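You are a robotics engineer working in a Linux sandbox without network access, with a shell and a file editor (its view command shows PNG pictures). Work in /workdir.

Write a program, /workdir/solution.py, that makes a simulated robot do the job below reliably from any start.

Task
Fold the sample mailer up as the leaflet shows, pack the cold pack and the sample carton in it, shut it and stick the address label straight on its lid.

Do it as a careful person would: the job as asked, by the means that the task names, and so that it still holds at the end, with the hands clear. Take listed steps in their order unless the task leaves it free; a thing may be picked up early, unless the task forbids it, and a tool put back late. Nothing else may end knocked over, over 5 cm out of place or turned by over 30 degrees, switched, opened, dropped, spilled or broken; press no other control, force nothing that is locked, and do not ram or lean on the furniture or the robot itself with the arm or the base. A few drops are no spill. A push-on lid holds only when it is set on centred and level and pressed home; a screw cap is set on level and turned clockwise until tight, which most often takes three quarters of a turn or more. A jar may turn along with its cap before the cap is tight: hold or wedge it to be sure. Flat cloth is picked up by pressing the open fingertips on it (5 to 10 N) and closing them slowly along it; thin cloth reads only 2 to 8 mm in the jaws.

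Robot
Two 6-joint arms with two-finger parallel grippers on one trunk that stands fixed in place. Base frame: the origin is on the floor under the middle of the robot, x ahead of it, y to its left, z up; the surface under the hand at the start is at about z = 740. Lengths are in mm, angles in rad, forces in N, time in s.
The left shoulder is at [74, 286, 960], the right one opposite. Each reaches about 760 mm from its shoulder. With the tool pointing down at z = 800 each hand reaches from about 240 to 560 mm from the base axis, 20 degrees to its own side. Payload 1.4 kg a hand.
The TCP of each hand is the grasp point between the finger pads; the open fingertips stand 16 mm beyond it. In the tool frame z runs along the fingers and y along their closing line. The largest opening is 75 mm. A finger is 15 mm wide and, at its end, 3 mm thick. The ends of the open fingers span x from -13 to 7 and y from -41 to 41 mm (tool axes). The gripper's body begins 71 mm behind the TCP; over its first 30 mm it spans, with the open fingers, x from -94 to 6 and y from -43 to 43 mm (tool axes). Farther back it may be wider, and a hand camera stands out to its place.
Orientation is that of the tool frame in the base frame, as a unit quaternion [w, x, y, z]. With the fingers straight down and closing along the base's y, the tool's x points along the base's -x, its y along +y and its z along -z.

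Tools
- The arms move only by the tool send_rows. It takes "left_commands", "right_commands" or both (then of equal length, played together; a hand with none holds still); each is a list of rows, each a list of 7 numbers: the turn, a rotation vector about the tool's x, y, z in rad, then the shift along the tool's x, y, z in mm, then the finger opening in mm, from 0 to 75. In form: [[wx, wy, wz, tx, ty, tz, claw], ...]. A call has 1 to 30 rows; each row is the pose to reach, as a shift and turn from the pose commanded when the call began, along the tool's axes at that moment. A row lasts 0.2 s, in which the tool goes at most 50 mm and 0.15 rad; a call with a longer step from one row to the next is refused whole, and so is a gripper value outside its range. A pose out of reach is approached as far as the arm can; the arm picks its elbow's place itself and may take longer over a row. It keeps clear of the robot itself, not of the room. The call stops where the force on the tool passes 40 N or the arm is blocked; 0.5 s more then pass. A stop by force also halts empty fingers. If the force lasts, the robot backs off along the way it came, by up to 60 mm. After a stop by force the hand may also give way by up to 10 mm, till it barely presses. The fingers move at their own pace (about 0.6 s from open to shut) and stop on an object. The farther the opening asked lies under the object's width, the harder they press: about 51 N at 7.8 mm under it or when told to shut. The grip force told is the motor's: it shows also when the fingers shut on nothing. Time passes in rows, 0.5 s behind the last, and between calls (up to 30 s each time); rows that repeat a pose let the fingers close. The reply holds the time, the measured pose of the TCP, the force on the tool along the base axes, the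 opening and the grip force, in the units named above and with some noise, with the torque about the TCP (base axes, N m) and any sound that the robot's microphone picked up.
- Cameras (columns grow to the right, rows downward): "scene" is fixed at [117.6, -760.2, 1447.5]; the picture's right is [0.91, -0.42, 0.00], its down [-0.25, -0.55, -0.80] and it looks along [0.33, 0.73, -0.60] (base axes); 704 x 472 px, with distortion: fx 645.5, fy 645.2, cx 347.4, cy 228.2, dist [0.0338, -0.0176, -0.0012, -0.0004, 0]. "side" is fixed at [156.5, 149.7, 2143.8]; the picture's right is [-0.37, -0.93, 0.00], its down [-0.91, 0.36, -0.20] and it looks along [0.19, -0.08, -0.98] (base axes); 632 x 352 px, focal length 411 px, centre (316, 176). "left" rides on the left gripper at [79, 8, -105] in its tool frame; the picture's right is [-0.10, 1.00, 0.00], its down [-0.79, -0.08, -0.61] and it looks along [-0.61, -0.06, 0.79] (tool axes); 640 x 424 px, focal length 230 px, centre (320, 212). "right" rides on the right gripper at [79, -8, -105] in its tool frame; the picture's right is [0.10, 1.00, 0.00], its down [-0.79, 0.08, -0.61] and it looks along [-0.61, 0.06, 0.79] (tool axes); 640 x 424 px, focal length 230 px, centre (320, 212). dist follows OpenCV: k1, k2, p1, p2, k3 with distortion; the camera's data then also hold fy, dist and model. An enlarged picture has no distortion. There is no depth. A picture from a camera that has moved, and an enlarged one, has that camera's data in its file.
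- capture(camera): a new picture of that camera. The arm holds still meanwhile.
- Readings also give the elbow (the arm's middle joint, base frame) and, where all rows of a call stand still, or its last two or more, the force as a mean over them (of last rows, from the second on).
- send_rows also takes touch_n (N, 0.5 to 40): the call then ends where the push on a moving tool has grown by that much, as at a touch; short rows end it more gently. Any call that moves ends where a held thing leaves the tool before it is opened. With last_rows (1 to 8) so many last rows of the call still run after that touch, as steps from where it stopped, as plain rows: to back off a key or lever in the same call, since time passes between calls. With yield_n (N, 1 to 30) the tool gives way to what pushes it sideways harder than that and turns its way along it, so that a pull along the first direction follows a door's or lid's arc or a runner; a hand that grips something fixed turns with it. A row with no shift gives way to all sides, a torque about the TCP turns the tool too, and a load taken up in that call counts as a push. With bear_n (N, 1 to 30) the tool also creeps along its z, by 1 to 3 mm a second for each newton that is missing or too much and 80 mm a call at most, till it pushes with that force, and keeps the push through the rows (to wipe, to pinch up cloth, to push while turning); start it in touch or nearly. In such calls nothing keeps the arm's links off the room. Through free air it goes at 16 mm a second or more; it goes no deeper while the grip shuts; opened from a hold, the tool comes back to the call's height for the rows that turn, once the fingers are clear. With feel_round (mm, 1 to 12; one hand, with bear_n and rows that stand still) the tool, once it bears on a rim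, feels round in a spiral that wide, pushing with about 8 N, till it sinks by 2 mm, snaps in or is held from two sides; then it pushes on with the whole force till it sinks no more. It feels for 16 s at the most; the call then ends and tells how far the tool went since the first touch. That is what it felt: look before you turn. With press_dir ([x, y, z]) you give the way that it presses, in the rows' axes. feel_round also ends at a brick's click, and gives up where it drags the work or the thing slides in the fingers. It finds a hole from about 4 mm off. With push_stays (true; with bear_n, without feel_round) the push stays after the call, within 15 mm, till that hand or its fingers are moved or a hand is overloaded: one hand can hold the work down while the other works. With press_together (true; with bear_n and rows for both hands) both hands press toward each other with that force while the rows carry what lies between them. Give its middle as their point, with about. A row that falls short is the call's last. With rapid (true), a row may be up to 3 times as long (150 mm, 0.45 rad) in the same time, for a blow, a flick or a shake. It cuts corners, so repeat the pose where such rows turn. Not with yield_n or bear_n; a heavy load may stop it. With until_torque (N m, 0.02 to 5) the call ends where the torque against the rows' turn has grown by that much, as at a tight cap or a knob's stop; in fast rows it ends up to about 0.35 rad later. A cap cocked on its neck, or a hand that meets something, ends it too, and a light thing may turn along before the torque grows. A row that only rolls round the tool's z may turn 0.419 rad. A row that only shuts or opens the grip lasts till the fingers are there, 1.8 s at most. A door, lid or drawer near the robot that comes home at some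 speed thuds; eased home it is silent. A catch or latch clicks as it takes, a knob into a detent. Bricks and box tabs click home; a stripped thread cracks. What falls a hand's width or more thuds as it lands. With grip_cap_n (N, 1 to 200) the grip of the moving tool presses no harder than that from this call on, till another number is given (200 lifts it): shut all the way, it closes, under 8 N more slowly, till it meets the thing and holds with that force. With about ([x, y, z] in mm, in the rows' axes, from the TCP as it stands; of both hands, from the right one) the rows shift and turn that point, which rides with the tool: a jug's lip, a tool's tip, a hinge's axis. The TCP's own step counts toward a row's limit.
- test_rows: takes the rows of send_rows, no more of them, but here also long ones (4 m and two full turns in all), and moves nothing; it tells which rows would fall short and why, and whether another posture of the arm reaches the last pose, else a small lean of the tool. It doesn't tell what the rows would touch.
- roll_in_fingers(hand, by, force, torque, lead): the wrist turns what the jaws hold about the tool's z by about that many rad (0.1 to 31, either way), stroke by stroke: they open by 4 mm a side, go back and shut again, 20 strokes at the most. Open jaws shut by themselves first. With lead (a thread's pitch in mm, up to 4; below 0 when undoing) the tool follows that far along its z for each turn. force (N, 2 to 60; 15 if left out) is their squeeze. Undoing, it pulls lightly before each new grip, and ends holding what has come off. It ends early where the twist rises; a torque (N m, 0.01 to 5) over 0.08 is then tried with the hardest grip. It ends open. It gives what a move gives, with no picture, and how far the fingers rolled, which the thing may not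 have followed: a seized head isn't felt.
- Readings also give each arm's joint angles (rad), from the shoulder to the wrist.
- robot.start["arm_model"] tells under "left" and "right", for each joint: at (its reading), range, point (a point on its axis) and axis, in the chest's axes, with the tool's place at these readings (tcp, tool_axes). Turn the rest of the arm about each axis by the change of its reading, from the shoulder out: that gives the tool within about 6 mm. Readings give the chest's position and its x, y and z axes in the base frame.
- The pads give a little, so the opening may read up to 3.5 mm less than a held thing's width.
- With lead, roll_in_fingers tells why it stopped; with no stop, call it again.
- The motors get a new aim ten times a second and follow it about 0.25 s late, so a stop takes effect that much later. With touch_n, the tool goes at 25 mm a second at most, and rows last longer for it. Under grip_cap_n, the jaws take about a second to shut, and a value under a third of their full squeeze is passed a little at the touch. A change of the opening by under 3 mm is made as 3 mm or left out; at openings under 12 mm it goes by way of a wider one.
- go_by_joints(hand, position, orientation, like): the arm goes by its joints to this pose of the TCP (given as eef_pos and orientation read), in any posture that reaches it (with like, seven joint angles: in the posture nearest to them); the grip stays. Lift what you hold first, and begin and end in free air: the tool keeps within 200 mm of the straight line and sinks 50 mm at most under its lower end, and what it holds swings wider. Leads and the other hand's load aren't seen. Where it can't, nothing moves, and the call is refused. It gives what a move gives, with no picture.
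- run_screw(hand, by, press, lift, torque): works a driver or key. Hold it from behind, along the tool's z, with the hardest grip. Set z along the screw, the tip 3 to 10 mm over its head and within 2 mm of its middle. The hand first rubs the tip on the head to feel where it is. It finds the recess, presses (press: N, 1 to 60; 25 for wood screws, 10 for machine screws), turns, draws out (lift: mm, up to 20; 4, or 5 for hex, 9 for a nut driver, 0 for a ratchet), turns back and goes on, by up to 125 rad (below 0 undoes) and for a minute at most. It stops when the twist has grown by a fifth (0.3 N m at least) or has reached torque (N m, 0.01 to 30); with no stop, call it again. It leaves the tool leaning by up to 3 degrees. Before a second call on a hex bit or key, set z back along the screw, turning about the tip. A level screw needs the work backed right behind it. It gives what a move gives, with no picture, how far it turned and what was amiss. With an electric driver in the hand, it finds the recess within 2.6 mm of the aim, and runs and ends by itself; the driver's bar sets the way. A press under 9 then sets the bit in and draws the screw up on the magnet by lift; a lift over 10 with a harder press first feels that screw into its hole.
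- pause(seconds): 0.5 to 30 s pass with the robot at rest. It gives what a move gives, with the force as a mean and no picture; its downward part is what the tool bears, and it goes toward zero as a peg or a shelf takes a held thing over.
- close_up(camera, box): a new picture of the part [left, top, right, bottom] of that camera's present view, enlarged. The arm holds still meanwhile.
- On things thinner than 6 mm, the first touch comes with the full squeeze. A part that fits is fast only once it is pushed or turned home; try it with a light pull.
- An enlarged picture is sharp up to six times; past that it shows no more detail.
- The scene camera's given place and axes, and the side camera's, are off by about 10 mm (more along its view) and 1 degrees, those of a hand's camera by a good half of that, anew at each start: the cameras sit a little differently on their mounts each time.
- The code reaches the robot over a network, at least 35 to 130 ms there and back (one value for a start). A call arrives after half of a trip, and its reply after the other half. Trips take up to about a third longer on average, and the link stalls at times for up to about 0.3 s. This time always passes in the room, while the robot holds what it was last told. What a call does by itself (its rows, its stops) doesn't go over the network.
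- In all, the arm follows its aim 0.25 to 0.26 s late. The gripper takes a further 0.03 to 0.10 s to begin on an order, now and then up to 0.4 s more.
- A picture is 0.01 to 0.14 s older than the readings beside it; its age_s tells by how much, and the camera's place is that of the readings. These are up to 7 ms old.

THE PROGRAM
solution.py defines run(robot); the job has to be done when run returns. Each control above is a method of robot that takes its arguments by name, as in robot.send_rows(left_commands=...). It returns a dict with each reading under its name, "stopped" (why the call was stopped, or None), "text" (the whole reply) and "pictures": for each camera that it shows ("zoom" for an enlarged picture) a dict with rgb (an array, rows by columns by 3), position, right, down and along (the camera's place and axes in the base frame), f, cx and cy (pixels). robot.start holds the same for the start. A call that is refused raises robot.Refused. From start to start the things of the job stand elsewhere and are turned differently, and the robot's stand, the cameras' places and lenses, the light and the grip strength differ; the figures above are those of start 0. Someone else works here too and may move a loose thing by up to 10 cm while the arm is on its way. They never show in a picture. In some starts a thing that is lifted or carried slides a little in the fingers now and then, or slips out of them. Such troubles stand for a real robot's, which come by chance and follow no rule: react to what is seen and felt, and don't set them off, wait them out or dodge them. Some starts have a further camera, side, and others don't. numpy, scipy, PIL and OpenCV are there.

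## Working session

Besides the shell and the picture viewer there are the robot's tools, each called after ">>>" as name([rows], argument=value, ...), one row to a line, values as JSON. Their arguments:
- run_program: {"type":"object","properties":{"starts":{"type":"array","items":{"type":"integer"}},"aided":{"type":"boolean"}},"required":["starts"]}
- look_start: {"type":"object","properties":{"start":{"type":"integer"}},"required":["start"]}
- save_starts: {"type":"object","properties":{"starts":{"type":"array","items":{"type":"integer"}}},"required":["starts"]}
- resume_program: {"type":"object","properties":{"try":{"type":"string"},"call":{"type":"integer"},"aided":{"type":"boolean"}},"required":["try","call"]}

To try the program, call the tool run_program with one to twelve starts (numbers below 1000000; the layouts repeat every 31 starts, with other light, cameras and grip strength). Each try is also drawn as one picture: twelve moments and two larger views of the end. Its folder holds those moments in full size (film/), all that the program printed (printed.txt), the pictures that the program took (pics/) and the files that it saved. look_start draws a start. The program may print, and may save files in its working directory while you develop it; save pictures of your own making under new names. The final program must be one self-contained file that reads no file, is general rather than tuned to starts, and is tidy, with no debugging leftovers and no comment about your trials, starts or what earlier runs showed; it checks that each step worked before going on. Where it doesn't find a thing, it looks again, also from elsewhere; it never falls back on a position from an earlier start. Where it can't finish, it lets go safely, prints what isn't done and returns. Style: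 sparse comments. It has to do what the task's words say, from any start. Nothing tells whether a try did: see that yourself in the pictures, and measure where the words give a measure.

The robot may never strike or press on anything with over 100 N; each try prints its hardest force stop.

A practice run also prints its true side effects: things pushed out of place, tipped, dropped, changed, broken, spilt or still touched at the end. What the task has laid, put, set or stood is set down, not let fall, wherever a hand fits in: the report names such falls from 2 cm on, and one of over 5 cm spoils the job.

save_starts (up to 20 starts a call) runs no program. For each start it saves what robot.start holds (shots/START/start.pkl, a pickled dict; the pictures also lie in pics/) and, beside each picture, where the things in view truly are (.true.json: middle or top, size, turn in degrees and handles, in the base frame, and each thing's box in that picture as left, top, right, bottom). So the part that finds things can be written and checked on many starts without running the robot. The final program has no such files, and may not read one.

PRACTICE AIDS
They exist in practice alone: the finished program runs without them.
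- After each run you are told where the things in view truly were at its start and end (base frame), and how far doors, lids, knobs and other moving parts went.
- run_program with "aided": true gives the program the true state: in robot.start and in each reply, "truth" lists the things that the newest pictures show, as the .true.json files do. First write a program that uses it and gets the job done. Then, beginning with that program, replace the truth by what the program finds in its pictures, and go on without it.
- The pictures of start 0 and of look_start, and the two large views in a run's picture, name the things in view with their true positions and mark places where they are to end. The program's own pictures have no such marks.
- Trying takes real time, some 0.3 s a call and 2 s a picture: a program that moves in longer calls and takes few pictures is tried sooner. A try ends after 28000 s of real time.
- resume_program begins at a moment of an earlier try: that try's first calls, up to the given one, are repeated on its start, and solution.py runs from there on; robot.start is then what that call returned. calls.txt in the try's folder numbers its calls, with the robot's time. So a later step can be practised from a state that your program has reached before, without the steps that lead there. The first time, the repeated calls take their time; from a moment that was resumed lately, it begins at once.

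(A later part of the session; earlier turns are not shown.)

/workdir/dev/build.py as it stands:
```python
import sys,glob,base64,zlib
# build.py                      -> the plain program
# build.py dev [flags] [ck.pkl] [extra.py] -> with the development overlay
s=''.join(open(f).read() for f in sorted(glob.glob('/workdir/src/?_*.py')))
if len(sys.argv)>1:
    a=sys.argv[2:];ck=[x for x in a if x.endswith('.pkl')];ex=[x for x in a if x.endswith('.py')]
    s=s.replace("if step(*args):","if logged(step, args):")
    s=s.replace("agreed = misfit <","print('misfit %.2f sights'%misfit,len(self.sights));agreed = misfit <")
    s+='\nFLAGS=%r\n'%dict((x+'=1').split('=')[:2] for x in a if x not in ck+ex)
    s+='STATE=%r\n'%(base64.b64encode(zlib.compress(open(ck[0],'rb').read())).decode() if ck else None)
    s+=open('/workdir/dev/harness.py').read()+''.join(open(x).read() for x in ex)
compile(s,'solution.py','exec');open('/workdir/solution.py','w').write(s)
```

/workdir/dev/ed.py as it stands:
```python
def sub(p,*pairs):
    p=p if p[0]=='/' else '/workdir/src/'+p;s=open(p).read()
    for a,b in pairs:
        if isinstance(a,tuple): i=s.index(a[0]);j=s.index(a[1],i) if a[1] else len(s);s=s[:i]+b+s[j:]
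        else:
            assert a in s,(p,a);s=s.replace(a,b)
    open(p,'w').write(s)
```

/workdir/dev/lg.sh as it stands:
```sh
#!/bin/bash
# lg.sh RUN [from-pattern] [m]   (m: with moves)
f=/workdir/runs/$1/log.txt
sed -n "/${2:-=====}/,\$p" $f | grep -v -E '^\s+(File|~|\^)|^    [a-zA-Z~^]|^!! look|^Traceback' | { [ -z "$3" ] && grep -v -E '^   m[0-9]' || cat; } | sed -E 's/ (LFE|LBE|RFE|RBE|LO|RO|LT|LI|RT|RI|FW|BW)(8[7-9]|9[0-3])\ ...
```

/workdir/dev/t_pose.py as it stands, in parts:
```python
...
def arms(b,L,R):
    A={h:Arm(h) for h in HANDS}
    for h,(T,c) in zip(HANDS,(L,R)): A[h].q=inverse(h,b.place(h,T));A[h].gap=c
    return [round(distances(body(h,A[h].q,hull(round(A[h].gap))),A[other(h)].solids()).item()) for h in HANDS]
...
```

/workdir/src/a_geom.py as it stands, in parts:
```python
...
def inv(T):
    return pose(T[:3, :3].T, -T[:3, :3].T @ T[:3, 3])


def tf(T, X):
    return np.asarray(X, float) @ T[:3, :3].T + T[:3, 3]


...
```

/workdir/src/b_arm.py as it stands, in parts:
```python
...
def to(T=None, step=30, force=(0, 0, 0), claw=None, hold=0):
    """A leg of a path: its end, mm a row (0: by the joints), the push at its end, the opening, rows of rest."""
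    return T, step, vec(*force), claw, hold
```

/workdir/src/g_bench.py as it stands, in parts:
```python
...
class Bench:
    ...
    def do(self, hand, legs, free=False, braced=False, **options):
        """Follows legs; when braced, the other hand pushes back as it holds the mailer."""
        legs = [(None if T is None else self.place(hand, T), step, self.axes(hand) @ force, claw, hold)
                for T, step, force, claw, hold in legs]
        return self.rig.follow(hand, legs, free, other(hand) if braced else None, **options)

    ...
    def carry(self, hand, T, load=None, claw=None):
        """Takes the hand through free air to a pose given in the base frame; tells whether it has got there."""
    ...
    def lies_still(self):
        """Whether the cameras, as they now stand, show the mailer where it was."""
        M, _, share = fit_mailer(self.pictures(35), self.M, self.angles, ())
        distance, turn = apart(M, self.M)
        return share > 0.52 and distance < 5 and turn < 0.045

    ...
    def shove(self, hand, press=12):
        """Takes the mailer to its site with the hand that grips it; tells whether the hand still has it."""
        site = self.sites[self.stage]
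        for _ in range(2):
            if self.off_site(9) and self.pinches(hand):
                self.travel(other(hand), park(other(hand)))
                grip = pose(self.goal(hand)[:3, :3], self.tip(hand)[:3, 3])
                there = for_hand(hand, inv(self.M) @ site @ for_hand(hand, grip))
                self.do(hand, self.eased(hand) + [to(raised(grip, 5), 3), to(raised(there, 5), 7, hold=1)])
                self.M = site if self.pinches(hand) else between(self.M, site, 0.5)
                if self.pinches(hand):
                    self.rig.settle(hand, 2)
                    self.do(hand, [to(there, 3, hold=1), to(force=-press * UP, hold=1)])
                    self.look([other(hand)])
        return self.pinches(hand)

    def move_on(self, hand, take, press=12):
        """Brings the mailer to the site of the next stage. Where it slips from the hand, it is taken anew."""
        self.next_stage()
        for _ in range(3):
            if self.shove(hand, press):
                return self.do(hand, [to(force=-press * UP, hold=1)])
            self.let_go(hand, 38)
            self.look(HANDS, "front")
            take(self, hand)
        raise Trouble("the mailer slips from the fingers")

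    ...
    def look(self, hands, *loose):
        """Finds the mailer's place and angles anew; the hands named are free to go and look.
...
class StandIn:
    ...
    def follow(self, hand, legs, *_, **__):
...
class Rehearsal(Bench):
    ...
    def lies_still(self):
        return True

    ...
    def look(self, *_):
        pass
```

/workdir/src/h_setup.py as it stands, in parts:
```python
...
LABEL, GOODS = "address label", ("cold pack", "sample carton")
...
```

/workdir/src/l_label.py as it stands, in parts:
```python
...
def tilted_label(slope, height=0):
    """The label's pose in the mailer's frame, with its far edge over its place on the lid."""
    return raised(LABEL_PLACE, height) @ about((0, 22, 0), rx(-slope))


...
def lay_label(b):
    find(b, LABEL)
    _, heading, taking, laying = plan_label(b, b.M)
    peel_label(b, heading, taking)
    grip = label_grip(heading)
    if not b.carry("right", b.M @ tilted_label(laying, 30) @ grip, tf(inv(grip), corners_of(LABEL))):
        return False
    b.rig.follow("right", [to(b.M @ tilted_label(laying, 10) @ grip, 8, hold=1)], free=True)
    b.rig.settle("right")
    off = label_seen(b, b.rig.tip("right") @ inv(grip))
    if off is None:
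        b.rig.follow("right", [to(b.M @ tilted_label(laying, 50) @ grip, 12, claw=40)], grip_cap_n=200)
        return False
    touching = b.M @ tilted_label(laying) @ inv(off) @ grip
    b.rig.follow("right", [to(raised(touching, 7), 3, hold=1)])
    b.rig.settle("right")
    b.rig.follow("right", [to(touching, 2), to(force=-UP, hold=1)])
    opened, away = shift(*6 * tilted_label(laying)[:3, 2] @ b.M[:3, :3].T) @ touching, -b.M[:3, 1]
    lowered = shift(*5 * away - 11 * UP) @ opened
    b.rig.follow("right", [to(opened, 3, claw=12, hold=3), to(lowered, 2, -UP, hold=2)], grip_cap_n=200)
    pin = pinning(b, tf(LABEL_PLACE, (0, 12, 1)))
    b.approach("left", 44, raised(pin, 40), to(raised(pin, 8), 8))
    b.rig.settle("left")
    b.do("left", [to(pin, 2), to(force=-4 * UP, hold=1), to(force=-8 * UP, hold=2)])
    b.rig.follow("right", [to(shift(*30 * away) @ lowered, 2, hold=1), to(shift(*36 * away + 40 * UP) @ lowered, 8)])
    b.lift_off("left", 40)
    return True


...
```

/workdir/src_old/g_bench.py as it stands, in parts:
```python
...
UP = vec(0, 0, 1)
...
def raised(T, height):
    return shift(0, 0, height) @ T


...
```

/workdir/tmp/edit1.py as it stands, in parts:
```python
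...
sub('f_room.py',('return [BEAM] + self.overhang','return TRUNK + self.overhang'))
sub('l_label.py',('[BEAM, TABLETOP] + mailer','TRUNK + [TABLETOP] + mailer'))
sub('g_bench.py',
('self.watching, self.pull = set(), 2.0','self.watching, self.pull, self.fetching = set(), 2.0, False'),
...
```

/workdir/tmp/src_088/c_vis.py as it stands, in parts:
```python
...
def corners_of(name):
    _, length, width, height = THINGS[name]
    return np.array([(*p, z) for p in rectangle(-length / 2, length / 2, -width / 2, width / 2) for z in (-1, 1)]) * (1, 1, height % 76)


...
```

```bash
cd /workdir && python - <<'E'
import sys;sys.path.insert(0,'dev')
from ed import sub
sub('g_bench.py',("self.do(hand, [to(there, 3, hold=1), to(force=-press * UP, hold=1)])","self.do(hand, [to(grip, 3, hold=1), to(force=-press * UP, hold=1)])"))
sub('l_label.py',
("""    if not b.carry("right", b.M @ tilted_label(laying, 30) @ grip, tf(inv(grip), corners_of(LABEL))):
        return False
""","""    for _ in range(3):
        if b.carry("right", b.M @ tilted_label(laying, 30) @ grip, tf(inv(grip), corners_of(LABEL))) and b.lies_still():
            break
        b.rig.follow("right", [to(raised(b.rig.arms["right"].goal, 30), 12)], free=True)
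        b.look(["left"])
"""))
E
python dev/build.py dev keep quiet
```

```text
(no output)
```

>>> run_program(starts=[0,5], aided=true)

```text
start 0: the program ran to its end; ended at 1182 s after 588 calls; force stops 0; side effects: none; picture: runs/092_start0/film.png
truly, at the start (base frame, mm): sample mailer middle [392.0, -102.0, 741.0], turned -89.0 degrees; cold pack middle [280.0, 188.0, 749.0], turned -86.0 degrees; sample mailer inside top [396.0, -102.0, 743.0], turned -89.0 degrees; sample carton middle [521.0, 118.0, 749.0], turned -172.0 degrees; address label middle [537.0, -322.0, 816.0], turned -70.0 degrees; sample mailer left front ear middle [300.0, 7.0, 741.0], turned to -0.0 degrees (shut 90.0, open 0.0); sample mailer left wall top middle [389.0, 53.0, 741.0], turned to 0.0 degrees (shut 90.0, open 0.0); sample mailer left inner wall middle [388.0, 87.0, 741.0], turned to 0.0 degrees (shut 90.0, open 0.0); sample mailer left outer wall middle [389.0, 18.0, 741.0], turned to -0.0 degrees (shut 90.0, open 0.0); sample mailer front wall middle [302.0, -104.0, 741.0], turned to 0.0 degrees (shut 90.0, open 0.0); sample mailer right front ear middle [306.0, -215.0, 741.0], turned to -0.0 degrees (shut 90.0, open 0.0); sample mailer right outer wall middle [395.0, -222.0, 741.0], turned to -0.0 degrees (shut 90.0, open 0.0); sample mailer left back ear middle [479.0, 11.0, 741.0], turned to 0.0 degrees (shut 90.0, open 0.0); sample mailer right wall top middle [396.0, -257.0, 741.0], turned to 0.0 degrees (shut 90.0, open 0.0); sample mailer right inner wall middle [397.0, -291.0, 741.0], turned to 0.0 degrees (shut 90.0, open 0.0); sample mailer back wall middle [483.0, -100.0, 741.0], turned to -0.0 degrees (shut 90.0, open 0.0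)
truly, at the end (base frame, mm): sample mailer middle [374.0, 96.0, 741.0], turned -98.0 degrees; cold pack middle [366.0, 52.0, 752.0], turned -4.0 degrees; sample mailer inside top [378.0, 95.0, 743.0], turned -98.0 degrees; sample carton middle [372.0, 122.0, 752.0], turned 174.0 degrees; address label middle [537.0, -322.0, 816.0], turned -70.0 degrees; sample mailer tuck flap middle [411.0, 91.0, 935.0], turned to 56.0 degrees (shut 90.0, open 0.0); sample mailer left lid wing middle [421.0, 170.0, 863.0], turned to 83.9 degrees (shut 90.0, open 0.0); sample mailer right lid wing middle [401.0, 20.0, 863.0], turned to 103.6 degrees (shut 90.0, open 0.0); sample mailer lid middle [433.0, 88.0, 862.0], turned to -0.8 degrees (shut 90.0, open 0.0); sample mailer left wall top middle [385.0, 180.0, 805.0], turned to 89.6 degrees (shut 90.0, open 0.0); sample mailer right wall top middle [363.0, 11.0, 804.0], turned to 93.5 degrees (shut 90.0, open 0.0); sample mailer left inner wall middle [384.0, 177.0, 774.0], turned to 89.8 degrees (shut 90.0, open 0.0); sample mailer left front ear middle [352.0, 185.0, 772.0], turned to 89.5 degrees (shut 90.0, open 0.0); sample mailer left outer wall middle [385.0, 184.0, 773.0], turned to 89.6 degrees (shut 90.0, open 0.0); sample mailer right outer wall middle [362.0, 8.0, 773.0], turned to 89.6 degrees (shut 90.0, open 0.0); sample mailer right inner wall middle [363.0, 15.0, 773.0], turned to 85.9 degrees (shut 90.0, open 0.0)
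truly, parts that move: sample mailer left front ear turns from 90 (shut) to 0 (open) degrees: -0 at the start, -0 to 172 on the way, 89.5 at the end; sample mailer left wall top turns from 90 (shut) to 0 (open) degrees: 0 at the start, 0 to 96.5 on the way, 89.6 at the end; sample mailer left inner wall turns from 90 (shut) to 0 (open) degrees: 0 at the start, 0 to 111.1 on the way, 89.8 at the end; sample mailer left outer wall turns from 90 (shut) to 0 (open) degrees: -0 at the start, -6 to 90.6 on the way, 89.6 at the end; sample mailer front wall turns from 90 (shut) to 0 (open) degrees: 0 at the start, 0 to 90.7 on the way, 89.5 at the end; sample mailer right front ear turns from 90 (shut) to 0 (open) degrees: -0 at the start, -0 to 172 on the way, 89.5 at the end; sample mailer right outer wall turns from 90 (shut) to 0 (open) degrees: -0 at the start, -0 to 90.5 on the way, 89.6 at the end; sample mailer left back ear turns from 90 (shut) to 0 (open) degrees: 0 at the start, -37 to 172 on the way, 89.5 at the end
[149] miss take_ear something is in the left hand's way
[355] failed stand_back_left gaps 60.2 2.2 FW91 BW78 TK-2 LFE97 LBE90 LW2 RFE96 RBE90 RO2
[412] shove ["left hand : row 5 (row 5: the arm would meet the robot's body; short by 5.0 mm and 0.017 rad)"]
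[418] move_on ["left hand : row 1 (row 1: the arm would meet the robot's body; short by 37.0 mm and 0.122 rad)"]
[419] roll_sides ["left hand : row 1 (row 1: the arm would meet the robot's body; short by 26.0 mm and 0.087 rad)"]
[546] failed fold_flaps gaps 60.0 59.8 FW90 BW88 TK56 LFE84 LBE84 LO89 LT86 LI93 LW80 RFE82 RBE83 RO89 RT93 RI93 RW103
[566] failed fold_flaps gaps 59.7 60.0 FW90 BW88 TK55 LFE84 LBE84 LO89 LT86 LI93 LW81 RFE82 RBE83 RO89 RT94 RI92 RW105
[587] failed fold_flaps gaps 59.8 59.7 FW90 BW88 TK56 LFE84 LBE84 LO89 LT85 LI93 LW81 RFE83 RBE82 RO89 RT95 RI91 RW105
ENDED in 7 folding the lid's flaps: Trouble("the lid's flaps do not stay in") calls 588 pics 215 1593s

start 5: the program ran to its end; ended at 1330 s after 697 calls; force stops 0; side effects: none; picture: runs/092_start5/film.png
truly, at the start (base frame, mm): sample mailer middle [387.0, 43.0, 741.0], turned -11.0 degrees; cold pack middle [607.0, 479.0, 749.0], turned 46.0 degrees; sample mailer inside top [388.0, 47.0, 743.0], turned -11.0 degrees; sample carton middle [482.0, 431.0, 749.0], turned 103.0 degrees; address label middle [537.0, -177.0, 816.0], turned -89.0 degrees; sample mailer left front ear middle [262.0, -24.0, 741.0], turned to -0.0 degrees (shut 90.0, open 0.0); sample mailer front wall middle [371.0, -46.0, 741.0], turned to 0.0 degrees (shut 90.0, open 0.0); sample mailer left outer wall middle [270.0, 66.0, 741.0], turned to -0.0 degrees (shut 90.0, open 0.0); sample mailer left wall top middle [235.0, 72.0, 741.0], turned to -0.0 degrees (shut 90.0, open 0.0); sample mailer left inner wall middle [202.0, 79.0, 741.0], turned to -0.0 degrees (shut 90.0, open 0.0); sample mailer left back ear middle [295.0, 151.0, 741.0], turned to 0.0 degrees (shut 90.0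, open 0.0); sample mailer right front ear middle [480.0, -65.0, 741.0], turned to -0.0 degrees (shut 90.0, open 0.0); sample mailer back wall middle [404.0, 132.0, 741.0], turned to -0.0 degrees (shut 90.0, open 0.0); sample mailer right outer wall middle [505.0, 21.0, 741.0], turned to -0.0 degrees (shut 90.0, open 0.0); sample mailer right wall top middle [540.0, 14.0, 741.0], turned to 0.0 degrees (shut 90.0, open 0.0); sample mailer right back ear middle [513.0, 110.0, 741.0], turned to 0.0 degrees (shut 90.0, open 0.0)
truly, at the end (base frame, mm): sample mailer middle [375.0, -8.0, 741.0], turned -79.0 degrees; cold pack middle [383.0, -40.0, 752.0], turned 9.0 degrees; sample mailer inside top [379.0, -7.0, 743.0], turned -79.0 degrees; sample carton middle [366.0, 21.0, 752.0], turned 10.0 degrees; address label middle [372.0, -30.0, 804.0], turned -83.0 degrees; sample mailer right front ear middle [359.0, -98.0, 772.0], turned to 89.8 degrees (shut 90.0, open 0.0); sample mailer right wall top middle [391.0, -92.0, 804.0], turned to 90.9 degrees (shut 90.0, open 0.0); sample mailer left wall top middle [358.0, 75.0, 805.0], turned to 87.2 degrees (shut 90.0, open 0.0); sample mailer right outer wall middle [392.0, -95.0, 773.0], turned to 89.6 degrees (shut 90.0, open 0.0)
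truly, parts that move: sample mailer left front ear turns from 90 (shut) to 0 (open) degrees: -0 at the start, -0 to 172 on the way, 89.9 at the end; sample mailer front wall turns from 90 (shut) to 0 (open) degrees: 0 at the start, 0 to 91.2 on the way, 89.3 at the end; sample mailer left outer wall turns from 90 (shut) to 0 (open) degrees: -0 at the start, -6 to 90.7 on the way, 89.6 at the end; sample mailer left wall top turns from 90 (shut) to 0 (open) degrees: -0 at the start, -0 to 91 on the way, 87.2 at the end; sample mailer left inner wall turns from 90 (shut) to 0 (open) degrees: -0 at the start, -0 to 111.6 on the way, 92.1 at the end; sample mailer left back ear turns from 90 (shut) to 0 (open) degrees: 0 at the start, -36.6 to 172 on the way, 90.1 at the end; sample mailer right front ear turns from 90 (shut) to 0 (open) degrees: -0 at the start, -0 to 172 on the way, 89.8 at the end; sample mailer back wall turns from 90 (shut) to 0 (open) degrees: -0 at the start, -0.4 to 150.7 on the way, 91.1 at the end
[629] stop in peel_label<lay_label stopped in row 11 (right hand): the held thing left the tool; the commanded pose is now the measured one
[646] failed lay_label gaps 59.9 40.0 FW89 BW91 LID87 TK88 LFE83 LBE84 LO89 LT85 LI93 LW90 RFE94 RBE84 RO90 RT93 RI93 RW90
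[658] stop in peel_label<lay_label stopped in row 7 (right hand): the held thing left the tool; the commanded pose is now the measured one
done calls 697 pics 227 1672s
```

```bash
cd /workdir && dev/lg.sh 092_start5 '===== 3' | sed -E 's/ dq.*//'
```

```text
===== 3 raising the front and back walls
 look 148 lies_still share 0.90 moved (-0.1 0.1 0.0) err (-0.2 0.3 -0.2) |
 look 155 raise_walls share 0.72 moved (-0.3 0.1 -0.1) err (-0.4 0.3 -0.3) |
> take_ear 159
 look 168 take_ear share 0.74 moved (-0.0 0.1 -0.0) err (-0.4 0.4 -0.3) | LBE15
 look 180 shove share 0.86 moved (0.0 1.1 -1.0) err (0.1 -0.3 -0.2) | LBE31
> crease_front 181
 look 195 crease_front share 0.85 moved (0.6 -4.1 -1.2) err (0.1 -0.3 -0.3) | FW36 LBE31
> lever_back 195
 look 206 lever_back share 0.73 moved (0.2 -0.1 0.6) err (1.2 0.5 -0.0) | FW36 BW15 LBE17
> raise_back 206
 look 223 release_back share 0.90 moved (-2.3 -0.4 -0.6) err (-0.8 -0.9 -0.0) | LBE16
> crease_back 223
 look 228 lies_still ri sc si share 0.89 moved (0.4 0.6 0.0) err (-0.4 -0.3 -0.1) | FW36 BW54
 look 247 release_back share 0.85 moved (0.3 -0.0 0.2) err (-0.5 -0.1 -0.1) | LBE-16 RBE-20
> take_front_left 247
 look 252 lies_still le sc si share 0.85 moved (0.1 -0.3 -0.0) err (-0.4 -0.5 -0.1) | FW36 LBE-16
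 look 260 raise_walls share 0.81 moved (10.6 3.2 -0.8) err (-1.2 -0.4 -0.2) | BW85 LBE-16
CK 4 call 260 pics 81
===== 4 folding the ears in
> fold_ears 260
 look 272 shove share 0.80 moved (1.8 0.0 0.9) err (-0.5 0.1 -0.1) | BW85 LBE-16
> fold_ear_right_back 273
 look 287 fold_ear share 0.81 moved (-0.9 0.3 0.1) err (-1.9 -0.2 -0.2) | BW72 LBE-16 RBE96
> fold_ear_right_front 287
 look 301 fold_ear share 0.81 moved (0.0 -0.0 -0.0) err (-1.9 -0.3 -0.2) | BW72 LBE-16 RFE96 RBE96
> take_front_right 301
 look 311 fold_ears share 0.79 moved (1.4 0.5 0.5) err (-0.1 0.1 -0.1) | BW72 RFE96 RBE96
 look 322 shove share 0.79 moved (-0.4 3.3 -0.4) err (-0.0 -0.6 0.1) | BW73 RFE96 RBE96
> fold_ear_left_back 323
 look 337 fold_ear share 0.73 moved (-0.1 0.7 -0.2) err (-0.1 0.0 -0.0) | BW67 LBE97 RFE96 RBE96
> fold_ear_left_front 337
 look 351 fold_ear share 0.80 moved (-0.4 -0.0 -0.1) err (-0.3 -0.1 -0.0) | BW67 LFE96 LBE97 RFE96 RBE96
 probe FW=89 BW=67 LFE=96 LBE=97
CK 5 call 354 pics 112
===== 5 rolling the side walls in
> roll_side_left 354
> stand_back_left 354
 look 364 stand_back share 0.84 moved (0.3 0.8 -0.4) err (-0.1 -0.1 0.1) | BW82 LFE96 RFE96 RBE96
 look 372 roll_side share 0.82 moved (-1.3 -0.9 0.8) err (-0.1 -1.1 -0.2) | BW82 LFE96 LO11 LT6 LI6 RFE96 RBE96
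> seat_tabs 379 left
 [381] seat_tabs ['heard: click, click'] click, click
 gaps 8.4 2.2
 look 388 roll_sides share 0.86 moved (-1.0 0.7 -0.5) err (-1.5 -0.3 0.0) | LT80 LI100
> roll_side_right 389
 look 397 roll_side share 0.77 moved (-3.4 -1.2 0.1) err (-1.2 -0.3 -0.2) | LT80 LI100 RFE96 RO11 RT7 RI6
> seat_tabs 404 right
 [406] seat_tabs ['heard: click, click'] click, click
 gaps 8.4 8.4
 look 418 shove share 0.84 moved (-1.1 -2.6 -0.7) err (-0.9 -0.2 -0.1) | LT80 LI101
 look 425 roll_sides share 0.87 moved (0.6 0.7 -0.0) err (-0.6 0.2 -0.3) | LT79 LI100 RT82 RI98
 look 430 lies_still le sc si share 0.86 moved (-0.3 -0.0 -0.0) err (-0.7 0.4 -0.1) | LT79 LI100 RT82
 look 439 lies_still ri sc si share 0.89 moved (-0.7 -0.2 0.1) err (-1.3 0.2 -0.4) | RT82 RI98
 look 448 roll_sides share 0.88 moved (-0.2 -0.3 0.1) err (-0.8 -0.3 -0.2) |
CK 6 call 448 pics 146
===== 6 packing
 sight 451 find cold pack (605 478 45.9) true (605 480 45.9) z749 tilt 0
 sight 456 pick cold pack (601 473 45.9) true (605 480 45.9) z749 tilt 0
 look 466 lies_still le sc si share 0.82 moved (-0.2 0.2 -0.1) err (-1.0 -0.4 -0.1) |
 sight 467 pack cold pack none true (342 36 -1.1) z838 tilt 11
 look 477 lies_still le sc si share 0.86 moved (0.4 3.7 0.2) err (-0.6 -0.1 -0.3) |
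 sight 479 lying_inside cold pack (350 34 -2.4) true (351 33 -1.1) z752 tilt 0
 sight 481 find sample carton (480 432 -76.6) true (480 432 102.9) z749 tilt 0
 sight 486 pick sample carton (480 431 103.4) true (480 432 102.9) z749 tilt 0
 look 496 lies_still le sc si share 0.89 moved (0.4 3.7 0.2) err (-0.6 0.0 -0.3) |
 sight 497 pack sample carton none true (337 99 -2.1) z837 tilt 7
 look 507 lies_still le sc si share 0.87 moved (0.5 3.6 0.2) err (-0.5 -0.1 -0.3) |
 sight 509 lying_inside sample carton (343 101 179.4) true (342 101 -2.1) z752 tilt 0
CK 7 call 509 pics 166
===== 7 folding the lid's flaps
> fold_flaps 509
 look 514 lies_still share 0.84 moved (1.3 3.9 0.5) err (0.4 0.1 -0.0) |
 look 521 hold_lid share 0.86 moved (-1.4 3.4 -0.2) err (-0.9 -0.3 -0.0) |
> fold_flap 521 left tuck
 gaps 48.6 2.2
> release_flap 525 left tuck
 gaps 74.8 2.2
 look 531 fold_flaps share 0.87 moved (-3.2 -2.0 0.3) err (-0.3 -0.1 0.0) | TK72
> fold_flap 531 left left wing
 gaps 7.0 2.2
 look 540 fold_flaps share 0.88 moved (5.1 2.9 1.9) err (-0.4 -0.4 -0.4) | TK66 LW172
> fold_flap 540 right right wing
 gaps 6.8 7.0
> release_flap 544 left left wing
 gaps 74.8 6.5
> release_flap 545 right right wing
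 gaps 74.8 74.8
 look 552 fold_flaps share 0.88 moved (-9.3 4.8 -1.2) err (-0.7 0.1 -0.3) | TK62 LW103 RW102
CK 8 call 552 pics 186
===== 8 shutting the lid
> shut_lid 552
 look 557 lies_still ri sc si share 0.84 moved (-0.0 -0.4 -0.0) err (-0.7 -0.1 -0.5) | TK62 LW103 RW102
 look 580 lies_still le sc si share 0.82 moved (0.1 0.1 0.0) err (-0.5 0.1 -0.0) | LID80 TK98 LW103 RW102 | off LW-13
 look 589 shut_lid share 0.80 moved (0.2 0.1 -0.1) err (-0.5 -0.2 -0.1) | LID92 LW103 RW102 | off LW-13
CK 9 call 589 pics 196
===== 9 sticking the label on
> turn_mailer 589
 look 594 lies_still le sc si share 0.83 moved (-0.3 -0.2 -0.0) err (-0.6 -0.1 -0.1) | LID92 TK88 LW103 RW102 | off LW-13
 look 602 turn_mailer share 0.85 moved (37.0 1.6 -14.8) err (-0.5 -0.5 -0.2) | LID91 LW103 RW102 | off LW-13
 gaps 60.2 59.7
> turn_mailer 602
 look 607 lies_still le sc si share 0.84 moved (-0.4 0.1 0.0) err (-0.8 -0.4 -0.2) | LID91 TK88 LW103 RW102 | off LW-13
 look 615 turn_mailer share 0.84 moved (39.2 1.6 -14.4) err (-0.3 -0.3 -0.3) | LID91 LW103 RW101 | off LW-13
 gaps 59.9 59.7
> lay_label 615
 sight 618 find address label (532 -176 -89.0) true (534 -176 -89.1) z816 tilt 0
> peel_label 618 110 30
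 sight 623 peel_label address label none true (534 -176 -89.1) z816 tilt 0
!! stop in peel_label<lay_label stopped in row 11 (right hand): the held thing left the tool; the commanded pose is now the measured one
 gaps 59.9 0.0
 look 636 lies_still ri sc si share 0.86 moved (-0.8 0.7 -0.0) err (-1.2 0.2 -0.1) | LID91 TK89 RW101
 sight 643 label_seen address label none true (529 -182 -86.1) z816 tilt 0
 sight 645 label_seen address label none true (529 -182 -86.1) z816 tilt 0
!! failed lay_label gaps 59.9 40.0 LID87 TK88 LFE83 LBE84 LT85 LW90 RFE94 RBE84 RW90
> lay_label 646
 sight 649 find address label (528 -182 -86.2) true (529 -182 -86.1) z816 tilt 0
> peel_label 649 110 30
 sight 653 peel_label address label (530 -182 -86.2) true (529 -182 -86.1) z816 tilt 0
!! stop in peel_label<lay_label stopped in row 7 (right hand): the held thing left the tool; the commanded pose is now the measured one
 gaps 59.9 0.0
 look 665 lies_still ri sc si share 0.86 moved (-0.6 0.6 -0.0) err (-1.0 0.0 -0.1) | LID91 TK89 RW101
 sight 670 label_seen address label (376 -20 -79.1) true (376 -22 -79.1) z829 tilt 34
 look 694 stick_label le sc si share 0.78 moved (-0.5 0.2 0.0) err (-0.8 -0.2 -0.2) | LID91 TK88 LW103 | off LW-13 LID-6
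 sight 695 label_seen address label (368 -24 -82.9) true (369 -28 -83.1) z804 tilt 2
CK 10 call 695 pics 227
done
```

View /workdir/runs/092_start5/film.png

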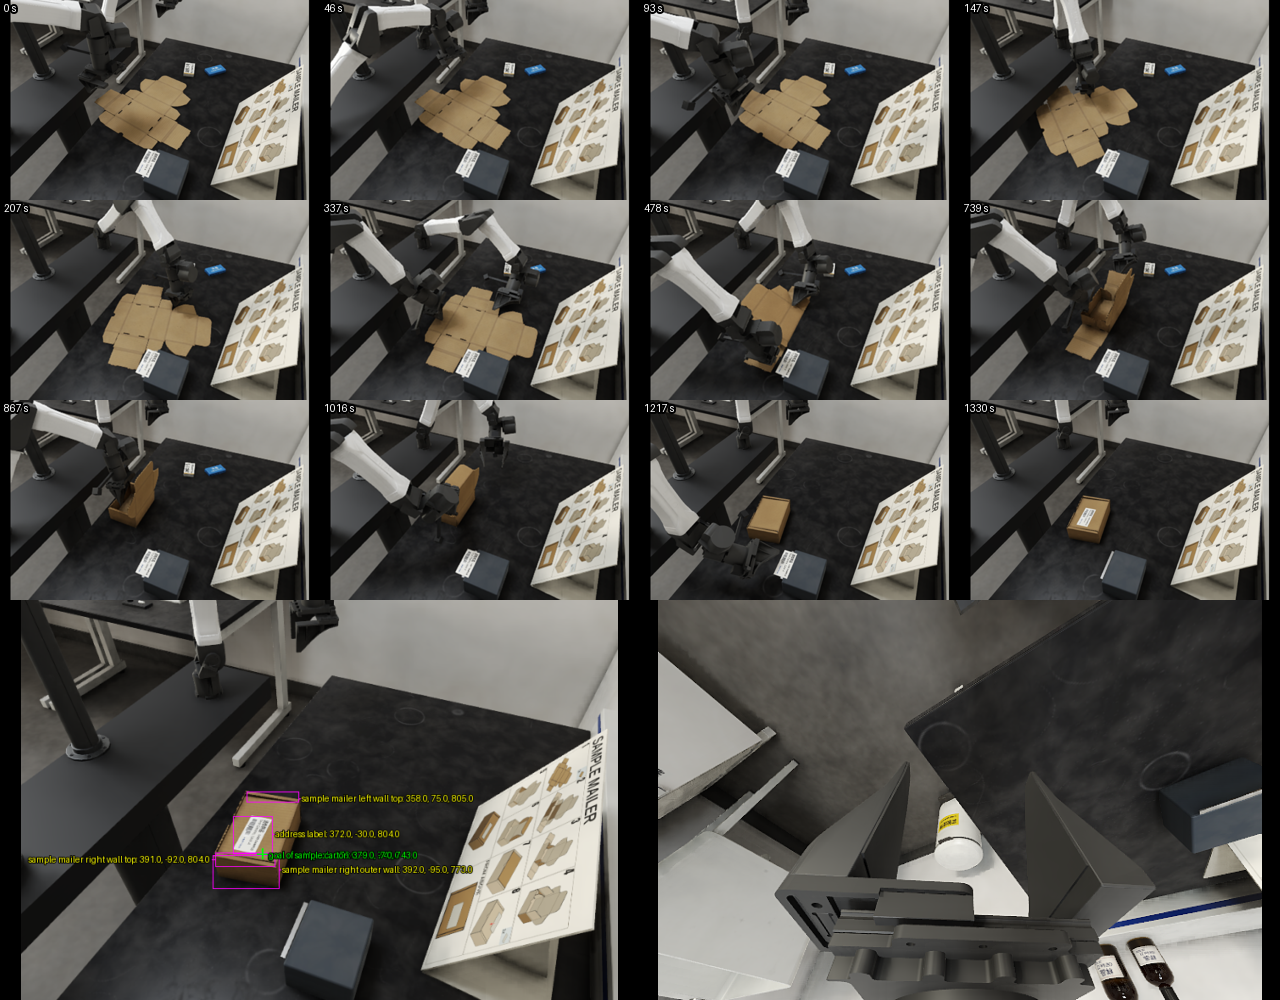

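```bash
cd /workdir && dev/lg.sh 092_start0 '===== 3' | sed -E 's/ dq.*//' | grep -v lies_still | head -30;  dev/lg.sh 092_start0 '===== 5' m| sed -E 's/ dq.*//' | grep -v lies_still | head -22; dev/lg.sh 092_start0 'seat_tabs 4.. right' m| sed -E 's/ dq.*//' | head -22; dev/lg.sh 092_start0 '===== 7' m| sed -E 's/ dq.*//' | head -64;  dev/lg.sh 092_start5 'peel_label 618' m| sed -E 's/ dq.*//'
```

```text
===== 3 raising the front and back walls
 look 128 raise_walls share 0.75 moved (-0.6 0.6 -0.2) err (-0.7 0.5 -0.1) |
> take_ear 132
 look 141 take_ear share 0.75 moved (0.0 -0.4 0.0) err (-0.7 0.0 -0.1) | LBE2 | off LBE-10
 look 149 take_ear share 0.76 moved (0.1 0.2 -0.0) err (-0.5 0.3 -0.1) | LBE2
!! miss take_ear something is in the left hand's way
> take_ear 149
 look 158 take_ear share 0.74 moved (-0.3 -0.1 0.0) err (-0.9 0.2 -0.1) | LBE16 | off LBE-12
 look 173 shove share 0.92 moved (-0.2 1.9 -1.4) err (-1.0 0.1 -0.2) | LBE32
> crease_front 174
 look 188 crease_front share 0.92 moved (3.2 1.5 -0.4) err (-1.2 1.5 0.1) | FW36 LBE32
> lever_back 188
 look 199 lever_back share 0.73 moved (-0.4 0.7 -0.0) err (-0.6 1.4 -0.2) | FW36 BW15 LBE19 | off LBE-11
> raise_back 199
 look 216 release_back share 0.89 moved (1.3 3.2 -2.4) err (-0.5 0.6 -0.2) | LBE10
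> crease_back 216
 look 240 release_back share 0.85 moved (-0.5 0.3 0.0) err (-1.0 0.9 -0.1) | LBE-16 RBE-20
> take_front_left 240
 look 254 raise_walls share 0.84 moved (8.6 -2.5 -0.7) err (-1.4 0.4 -0.1) | BW85 LBE-15
CK 4 call 254 pics 90
===== 4 folding the ears in
> fold_ears 254
 look 265 shove share 0.85 moved (0.5 3.3 1.0) err (-1.0 0.5 0.3) | BW84 LBE-15
> fold_ear_right_back 266
 look 280 fold_ear share 0.86 moved (-0.6 0.6 0.4) err (-1.2 0.2 0.0) | BW71 LBE-15
> fold_ear_right_front 280
 look 294 fold_ear share 0.88 moved (0.1 -0.3 -0.1) err (-1.1 -0.1 -0.0) | BW71 LBE-15 RFE96
> take_front_right 294
 look 304 fold_ears share 0.82 moved (0.2 1.2 0.1) err (-0.7 1.0 -0.0) | BW71 RFE96
 look 313 shove share 0.79 moved (-0.1 1.7 -0.4) err (-0.5 0.8 -0.1) | BW71 RFE96
===== 5 rolling the side walls in
> roll_side_left 345
> stand_back_left 345
 m346 stand_back l [-85 -31 103] lag [-3 -1 -2] F [0 0 0] g32
 m347 stand_back l [-85 30 30] lag [-2 3 2] F [0 0 0] g32
 m348 stand_back l [-85 30 30] lag [-2 1 1] F [0 0 0] g2
 m349 stand_back l [-85 22 18] lag [-3 0 -4] F [0 -2 -5] g3
 m350 stand_back l [-85 -39 90] lag [-3 -5 -4] F [0 0 0] g32
 m351 lookout l [-101 -7 215] lag [-2 2 2] F [0 0 0] g60
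 look 355 stand_back share 0.82 moved (0.3 0.8 -0.4) err (-1.0 1.2 -0.3) | BW79 LFE96 RFE96
!! failed stand_back_left gaps 60.2 2.2 BW78 TK-2 LFE97 LW2 RFE96 RO2
> stand_back_left 355
 m356 stand_back l [-85 -35 98] lag [-2 -1 -1] F [0 0 0] g32
 m357 stand_back l [-85 26 25] lag [-2 1 0] F [0 0 0] g32
 m358 stand_back l [-85 26 25] lag [-2 -1 0] F [0 0 0] g3
 m359 stand_back l [-85 22 18] lag [-3 -1 -3] F [0 -2 -5] g3
 m360 stand_back l [-85 -39 90] lag [-3 -4 -3] F [0 0 0] g32
 m361 lookout l [-101 -7 215] lag [-2 0 0] F [0 0 0] g60
 look 365 stand_back share 0.80 moved (0.6 0.3 -0.1) err (-0.3 0.6 -0.1) | BW84 LFE96 RFE96
 m366 roll_side l [-235 -12 51] lag [1 1 1] F [0 0 0] g0
 m367 roll_side r [-48 -62 40] lag [-1 -3 0] F [0 0 0] g2
 m368 roll_side l [-195 -12 6] lag [4 -1 1] F [0 0 0] g0
> seat_tabs 405 right
 m406 seat_tabs r [-85 -12 18] lag [1 0 -2] F [0 0 0] g9
 [407] seat_tabs ['heard: click, click'] click, click
 m407 seat_tabs r [-85 -12 6] lag [0 2 4] F [0 0 -14] g10
 m408 seat_tabs r [-85 -12 6] lag [0 1 3] F [0 0 -10] g9
 gaps 8.7 8.7
 m409 roll_sides r [-85 -36 77] lag [-2 0 -1] F [0 0 0] g30
 m410 shove r [-524 -167 200] lag [4 -1 7] F [0 0 0] g30
 m411 shove l [-90 -73 6] lag [1 1 1] F [0 0 0] g8
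 [412] shove ["left hand out of reach, approached as far as the arm can: row 5 (row 5: the arm would meet the robot's body; short by 5.0 mm and 0.017 rad)"] 
 m412 shove l [-83 -17 2] lag [0 0 0] F [0 0 -12] g8
 m413 lookout r [-101 -7 215] lag [1 1 -1] F [0 0 0] g60
 look 417 shove share 0.84 moved (-0.7 -2.4 -0.2) err (-1.0 0.4 -0.1) | LT81 LI100
 [418] move_on ["left hand out of reach, approached as far as the arm can: row 1 (row 1: the arm would meet the robot's body; short by 37.0 mm and 0.122 rad)"] 
 m418 move_on l [-83 -15 2] lag [0 0 0] F [0 0 -12] g8
 [419] roll_sides ["left hand out of reach, approached as far as the arm can: row 1 (row 1: the arm would meet the robot's body; short by 26.0 mm and 0.087 rad)"] 
 m419 roll_sides l [-83 -16 1] lag [0 0 0] F [0 0 0] g8
 m421 lookout l [-101 -7 215] lag [-2 0 4] F [0 0 0] g60
 look 425 roll_sides share 0.84 moved (4.8 0.5 -0.2) err (-0.5 1.2 -0.1) | LT80 LI99 RT81 RI98
 m426 press_top r [-527 -107 200] lag [4 2 7] F [0 0 0] g60
 m427 press_top l [-82 -2 112] lag [-1 2 0] F [0 0 0] g0
 look 430 lies_still le sc si share 0.83 moved (-0.3 0.7 -0.2) err (-0.7 1.6 -0.5) | LT80 LI99 RT81
===== 7 folding the lid's flaps
> fold_flaps 503
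 m504 hold_lid r [-151 61 154] lag [0 -1 3] F [0 0 0] g39
 look 508 lies_still share 0.78 moved (1.0 1.1 0.0) err (0.1 1.1 0.2) | RT94 RI86
 m509 hold_lid r [-62 61 122] lag [-1 0 -5] F [0 0 0] g40
 m510 hold_lid r [-62 61 122] lag [-2 -1 -6] F [0 0 0] g2
 m511 lookout l [-101 -7 215] lag [2 0 -3] F [0 0 0] g60
 look 515 hold_lid share 0.86 moved (0.3 2.4 0.2) err (0.0 0.5 0.2) | RT94 RI86
> fold_flap 515 left tuck
 m516 fold_flap l [-105 108 238] lag [1 -1 0] F [0 0 0] g75
 m517 fold_flap l [-63 123 216] lag [-1 1 -1] F [0 0 0] g75
 m518 fold_flap l [-50 48 163] lag [2 -3 6] F [0 2 -5] g52
 m519 fold_flap l [-50 48 158] lag [3 -5 3] F [0 2 -4] g49
 gaps 48.6 2.0
> release_flap 519 left tuck
 m520 release_flap l [-109 57 236] lag [1 -4 -1] F [0 0 0] g75
 gaps 74.6 2.0
 m521 lookout l [-101 -7 215] lag [-1 1 0] F [0 0 0] g60
 look 525 fold_flaps share 0.87 moved (-2.9 -0.5 0.4) err (-0.3 0.9 0.1) | TK71 RT94 RI86
> fold_flap 525 left left wing
 m526 fold_flap l [-173 107 133] lag [2 -4 1] F [0 0 0] g75
 m527 fold_flap l [-128 123 116] lag [0 1 0] F [0 0 0] g75
 m528 fold_flap l [-39 53 116] lag [4 1 -1] F [0 0 0] g23
 m529 fold_flap l [-35 57 116] lag [6 -4 -1] F [0 0 0] g7
 gaps 7.1 2.2
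 m530 fold_flaps r [-154 58 154] lag [5 -4 5] F [0 0 0] g40
 look 534 fold_flaps share 0.85 moved (9.1 2.5 1.7) err (0.0 1.2 0.2) | TK64 LW172 RT94
> fold_flap 534 right right wing
 m535 fold_flap r [-173 106 133] lag [-3 -1 -1] F [0 0 0] g75
 m536 fold_flap r [-128 122 116] lag [-1 2 -2] F [0 0 0] g75
 m537 fold_flap r [-39 53 117] lag [4 -1 -6] F [0 0 0] g23
 m538 fold_flap r [-35 57 116] lag [6 -2 -7] F [0 0 0] g7
 gaps 6.6 7.3
> release_flap 538 left left wing
 m539 release_flap l [-152 47 136] lag [-1 -6 -1] F [0 0 0] g75
 gaps 75.0 6.8
> release_flap 539 right right wing
 m540 release_flap r [-152 47 136] lag [4 -5 1] F [0 0 0] g75
 gaps 75.0 75.0
 m541 lookout l [-101 -7 215] lag [-2 0 -2] F [0 0 0] g60
 m542 lookout r [-101 -7 215] lag [4 2 -4] F [0 0 0] g60
 look 546 fold_flaps share 0.88 moved (-10.7 5.3 -2.0) err (-0.8 1.0 0.1) | TK56 LW84 RT94 RI86 RW102
!! failed fold_flaps gaps 60.0 59.8 TK56 LFE84 LBE84 LT86 LW80 RFE82 RBE83 RW103
> fold_flaps 546
> fold_flap 546 right right wing
 m547 fold_flap l [-409 -122 200] lag [-2 0 1] F [0 0 0] g60
 m548 fold_flap r [-173 108 133] lag [3 -1 -1] F [0 0 0] g75
 look 551 lies_still ri sc si share 0.82 moved (-1.8 -0.3 0.2) err (-2.5 1.0 0.2) | TK56 RT94 RI86 RW102
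 m552 fold_flap r [-128 124 116] lag [-2 1 -2] F [0 0 0] g75
 m553 fold_flap r [-39 55 117] lag [-2 -3 -7] F [0 0 0] g23
 m554 fold_flap r [-35 58 116] lag [-1 -2 -8] F [0 0 0] g6
 gaps 60.0 6.5
> fold_flap 554 left left wing
 m555 fold_flap l [-173 108 133] lag [2 -4 1] F [0 0 0] g75
 m556 fold_flap l [-128 124 116] lag [1 1 -1] F [0 0 0] g75
 m557 fold_flap l [-39 55 117] lag [9 -5 -7] F [0 0 0] g24
 m558 fold_flap l [-35 58 116] lag [10 -6 -7] F [0 0 0] g8
 gaps 8.0 6.8
> release_flap 558 left left wing
 m559 release_flap l [-152 49 136] lag [1 -7 0] F [0 0 0] g75
 gaps 74.6 6.5
> release_flap 559 right right wing
 m560 release_flap r [-152 49 136] lag [4 -7 2] F [0 0 0] g75
 gaps 74.6 75.0
> peel_label 618 110 30
 m619 peel_label r [-205 79 97] lag [0 -2 1] F [0 0 0] g40
 sight 623 peel_label address label none true (534 -176 -89.1) z816 tilt 0
 m624 peel_label r [-196 117 76] lag [2 -4 -2] F [0 0 0] g40
 m628 peel_label r [-196 117 76] lag [-2 4 3] F [0 0 0] g5
!! stop in peel_label<lay_label stopped in row 11 (right hand): the held thing left the tool; the commanded pose is now the measured one
 m631 peel_label r [-192 98 126] lag [2 -2 1] F [0 0 0] g0
 gaps 59.9 0.0
 m633 lay_label r [-15 -7 115] lag [2 1 4] F [0 0 0] g0
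 look 636 lies_still ri sc si share 0.86 moved (-0.8 0.7 -0.0) err (-1.2 0.2 -0.1) | LID91 TK89 RW101
 m637 lay_label r [-15 -7 95] lag [3 0 1] F [0 0 0] g0
 m642 lookout l [-101 -7 215] lag [-6 1 -2] F [0 0 0] g60
 sight 643 label_seen address label none true (529 -182 -86.1) z816 tilt 0
 m644 lookout l [-135 56 200] lag [0 2 2] F [0 0 0] g60
 sight 645 label_seen address label none true (529 -182 -86.1) z816 tilt 0
 m646 lay_label r [-15 -7 135] lag [-1 -5 -7] F [0 0 0] g40
!! failed lay_label gaps 59.9 40.0 LID87 TK88 LFE83 LBE84 LT85 LW90 RFE94 RBE84 RW90
> lay_label 646
 m647 find l [-494 -48 200] lag [0 0 0] F [0 0 0] g60
 m648 find r [-204 60 186] lag [-1 -2 0] F [0 0 0] g60
 sight 649 find address label (528 -182 -86.2) true (529 -182 -86.1) z816 tilt 0
> peel_label 649 110 30
 m650 peel_label r [-212 74 97] lag [-3 0 0] F [0 0 0] g40
 sight 653 peel_label address label (530 -182 -86.2) true (529 -182 -86.1) z816 tilt 0
 m654 peel_label r [-202 114 76] lag [1 -2 -3] F [0 0 0] g40
 m657 peel_label r [-202 114 76] lag [-1 2 3] F [0 0 0] g8
!! stop in peel_label<lay_label stopped in row 7 (right hand): the held thing left the tool; the commanded pose is now the measured one
 m660 peel_label r [-199 94 126] lag [0 0 0] F [0 0 0] g0
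 gaps 59.9 0.0
 m662 lay_label r [-15 -7 115] lag [0 -1 -1] F [0 0 0] g0
 look 665 lies_still ri sc si share 0.86 moved (-0.6 0.6 -0.0) err (-1.0 0.0 -0.1) | LID91 TK89 RW101
 m666 lay_label r [-15 -7 95] lag [2 1 2] F [0 0 0] g0
 m669 lookout l [-101 -7 215] lag [-4 0 0] F [0 0 0] g60
 sight 670 label_seen address label (376 -20 -79.1) true (376 -22 -79.1) z829 tilt 34
 m671 lay_label r [-16 -5 91] lag [-2 -1 -1] F [0 0 0] g0
 m674 lay_label r [-16 -5 84] lag [1 1 0] F [0 0 -1] g0
 m675 lay_label r [-16 -7 78] lag [3 2 6] F [0 0 -1] g12
 m676 lay_label l [15 12 106] lag [3 1 5] F [0 0 0] g44
 m677 lay_label l [15 12 74] lag [-3 -2 1] F [0 0 0] g44
 m681 lay_label l [15 12 66] lag [-3 -3 2] F [0 0 -8] g44
 m682 lay_label r [-16 -43 118] lag [-1 -3 -4] F [0 0 0] g12
 m683 lay_label l [15 12 106] lag [-1 3 2] F [0 0 0] g44
 m684 stick_label r [-428 -227 200] lag [-3 0 -1] F [0 0 0] g12
 m685 stick_label l [15 0 66] lag [-3 0 5] F [0 0 -8] g0
 m686 stick_label l [15 0 90] lag [-2 2 1] F [0 0 0] g0
 m687 stick_label l [15 -12 66] lag [-3 1 5] F [0 0 -8] g64
 m688 stick_label l [15 -12 90] lag [-3 1 1] F [0 0 0] g64
 m689 stick_label l [15 12 66] lag [-2 -2 4] F [0 0 -8] g63
 m690 stick_label l [15 12 90] lag [1 1 1] F [0 0 0] g64
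 m691 lookout l [-101 -7 215] lag [-6 -1 -2] F [0 0 0] g60
 look 694 stick_label le sc si share 0.78 moved (-0.5 0.2 0.0) err (-0.8 -0.2 -0.2) | LID91 TK88 LW103 | off LW-13 LID-6
 sight 695 label_seen address label (368 -24 -82.9) true (369 -28 -83.1) z804 tilt 2
CK 10 call 695 pics 227
 m696 withdraw l [-494 -48 200] lag [-1 2 -1] F [0 0 0] g75
 m697 withdraw r [-429 -227 200] lag [1 -1 -1] F [0 0 0] g75
done
```

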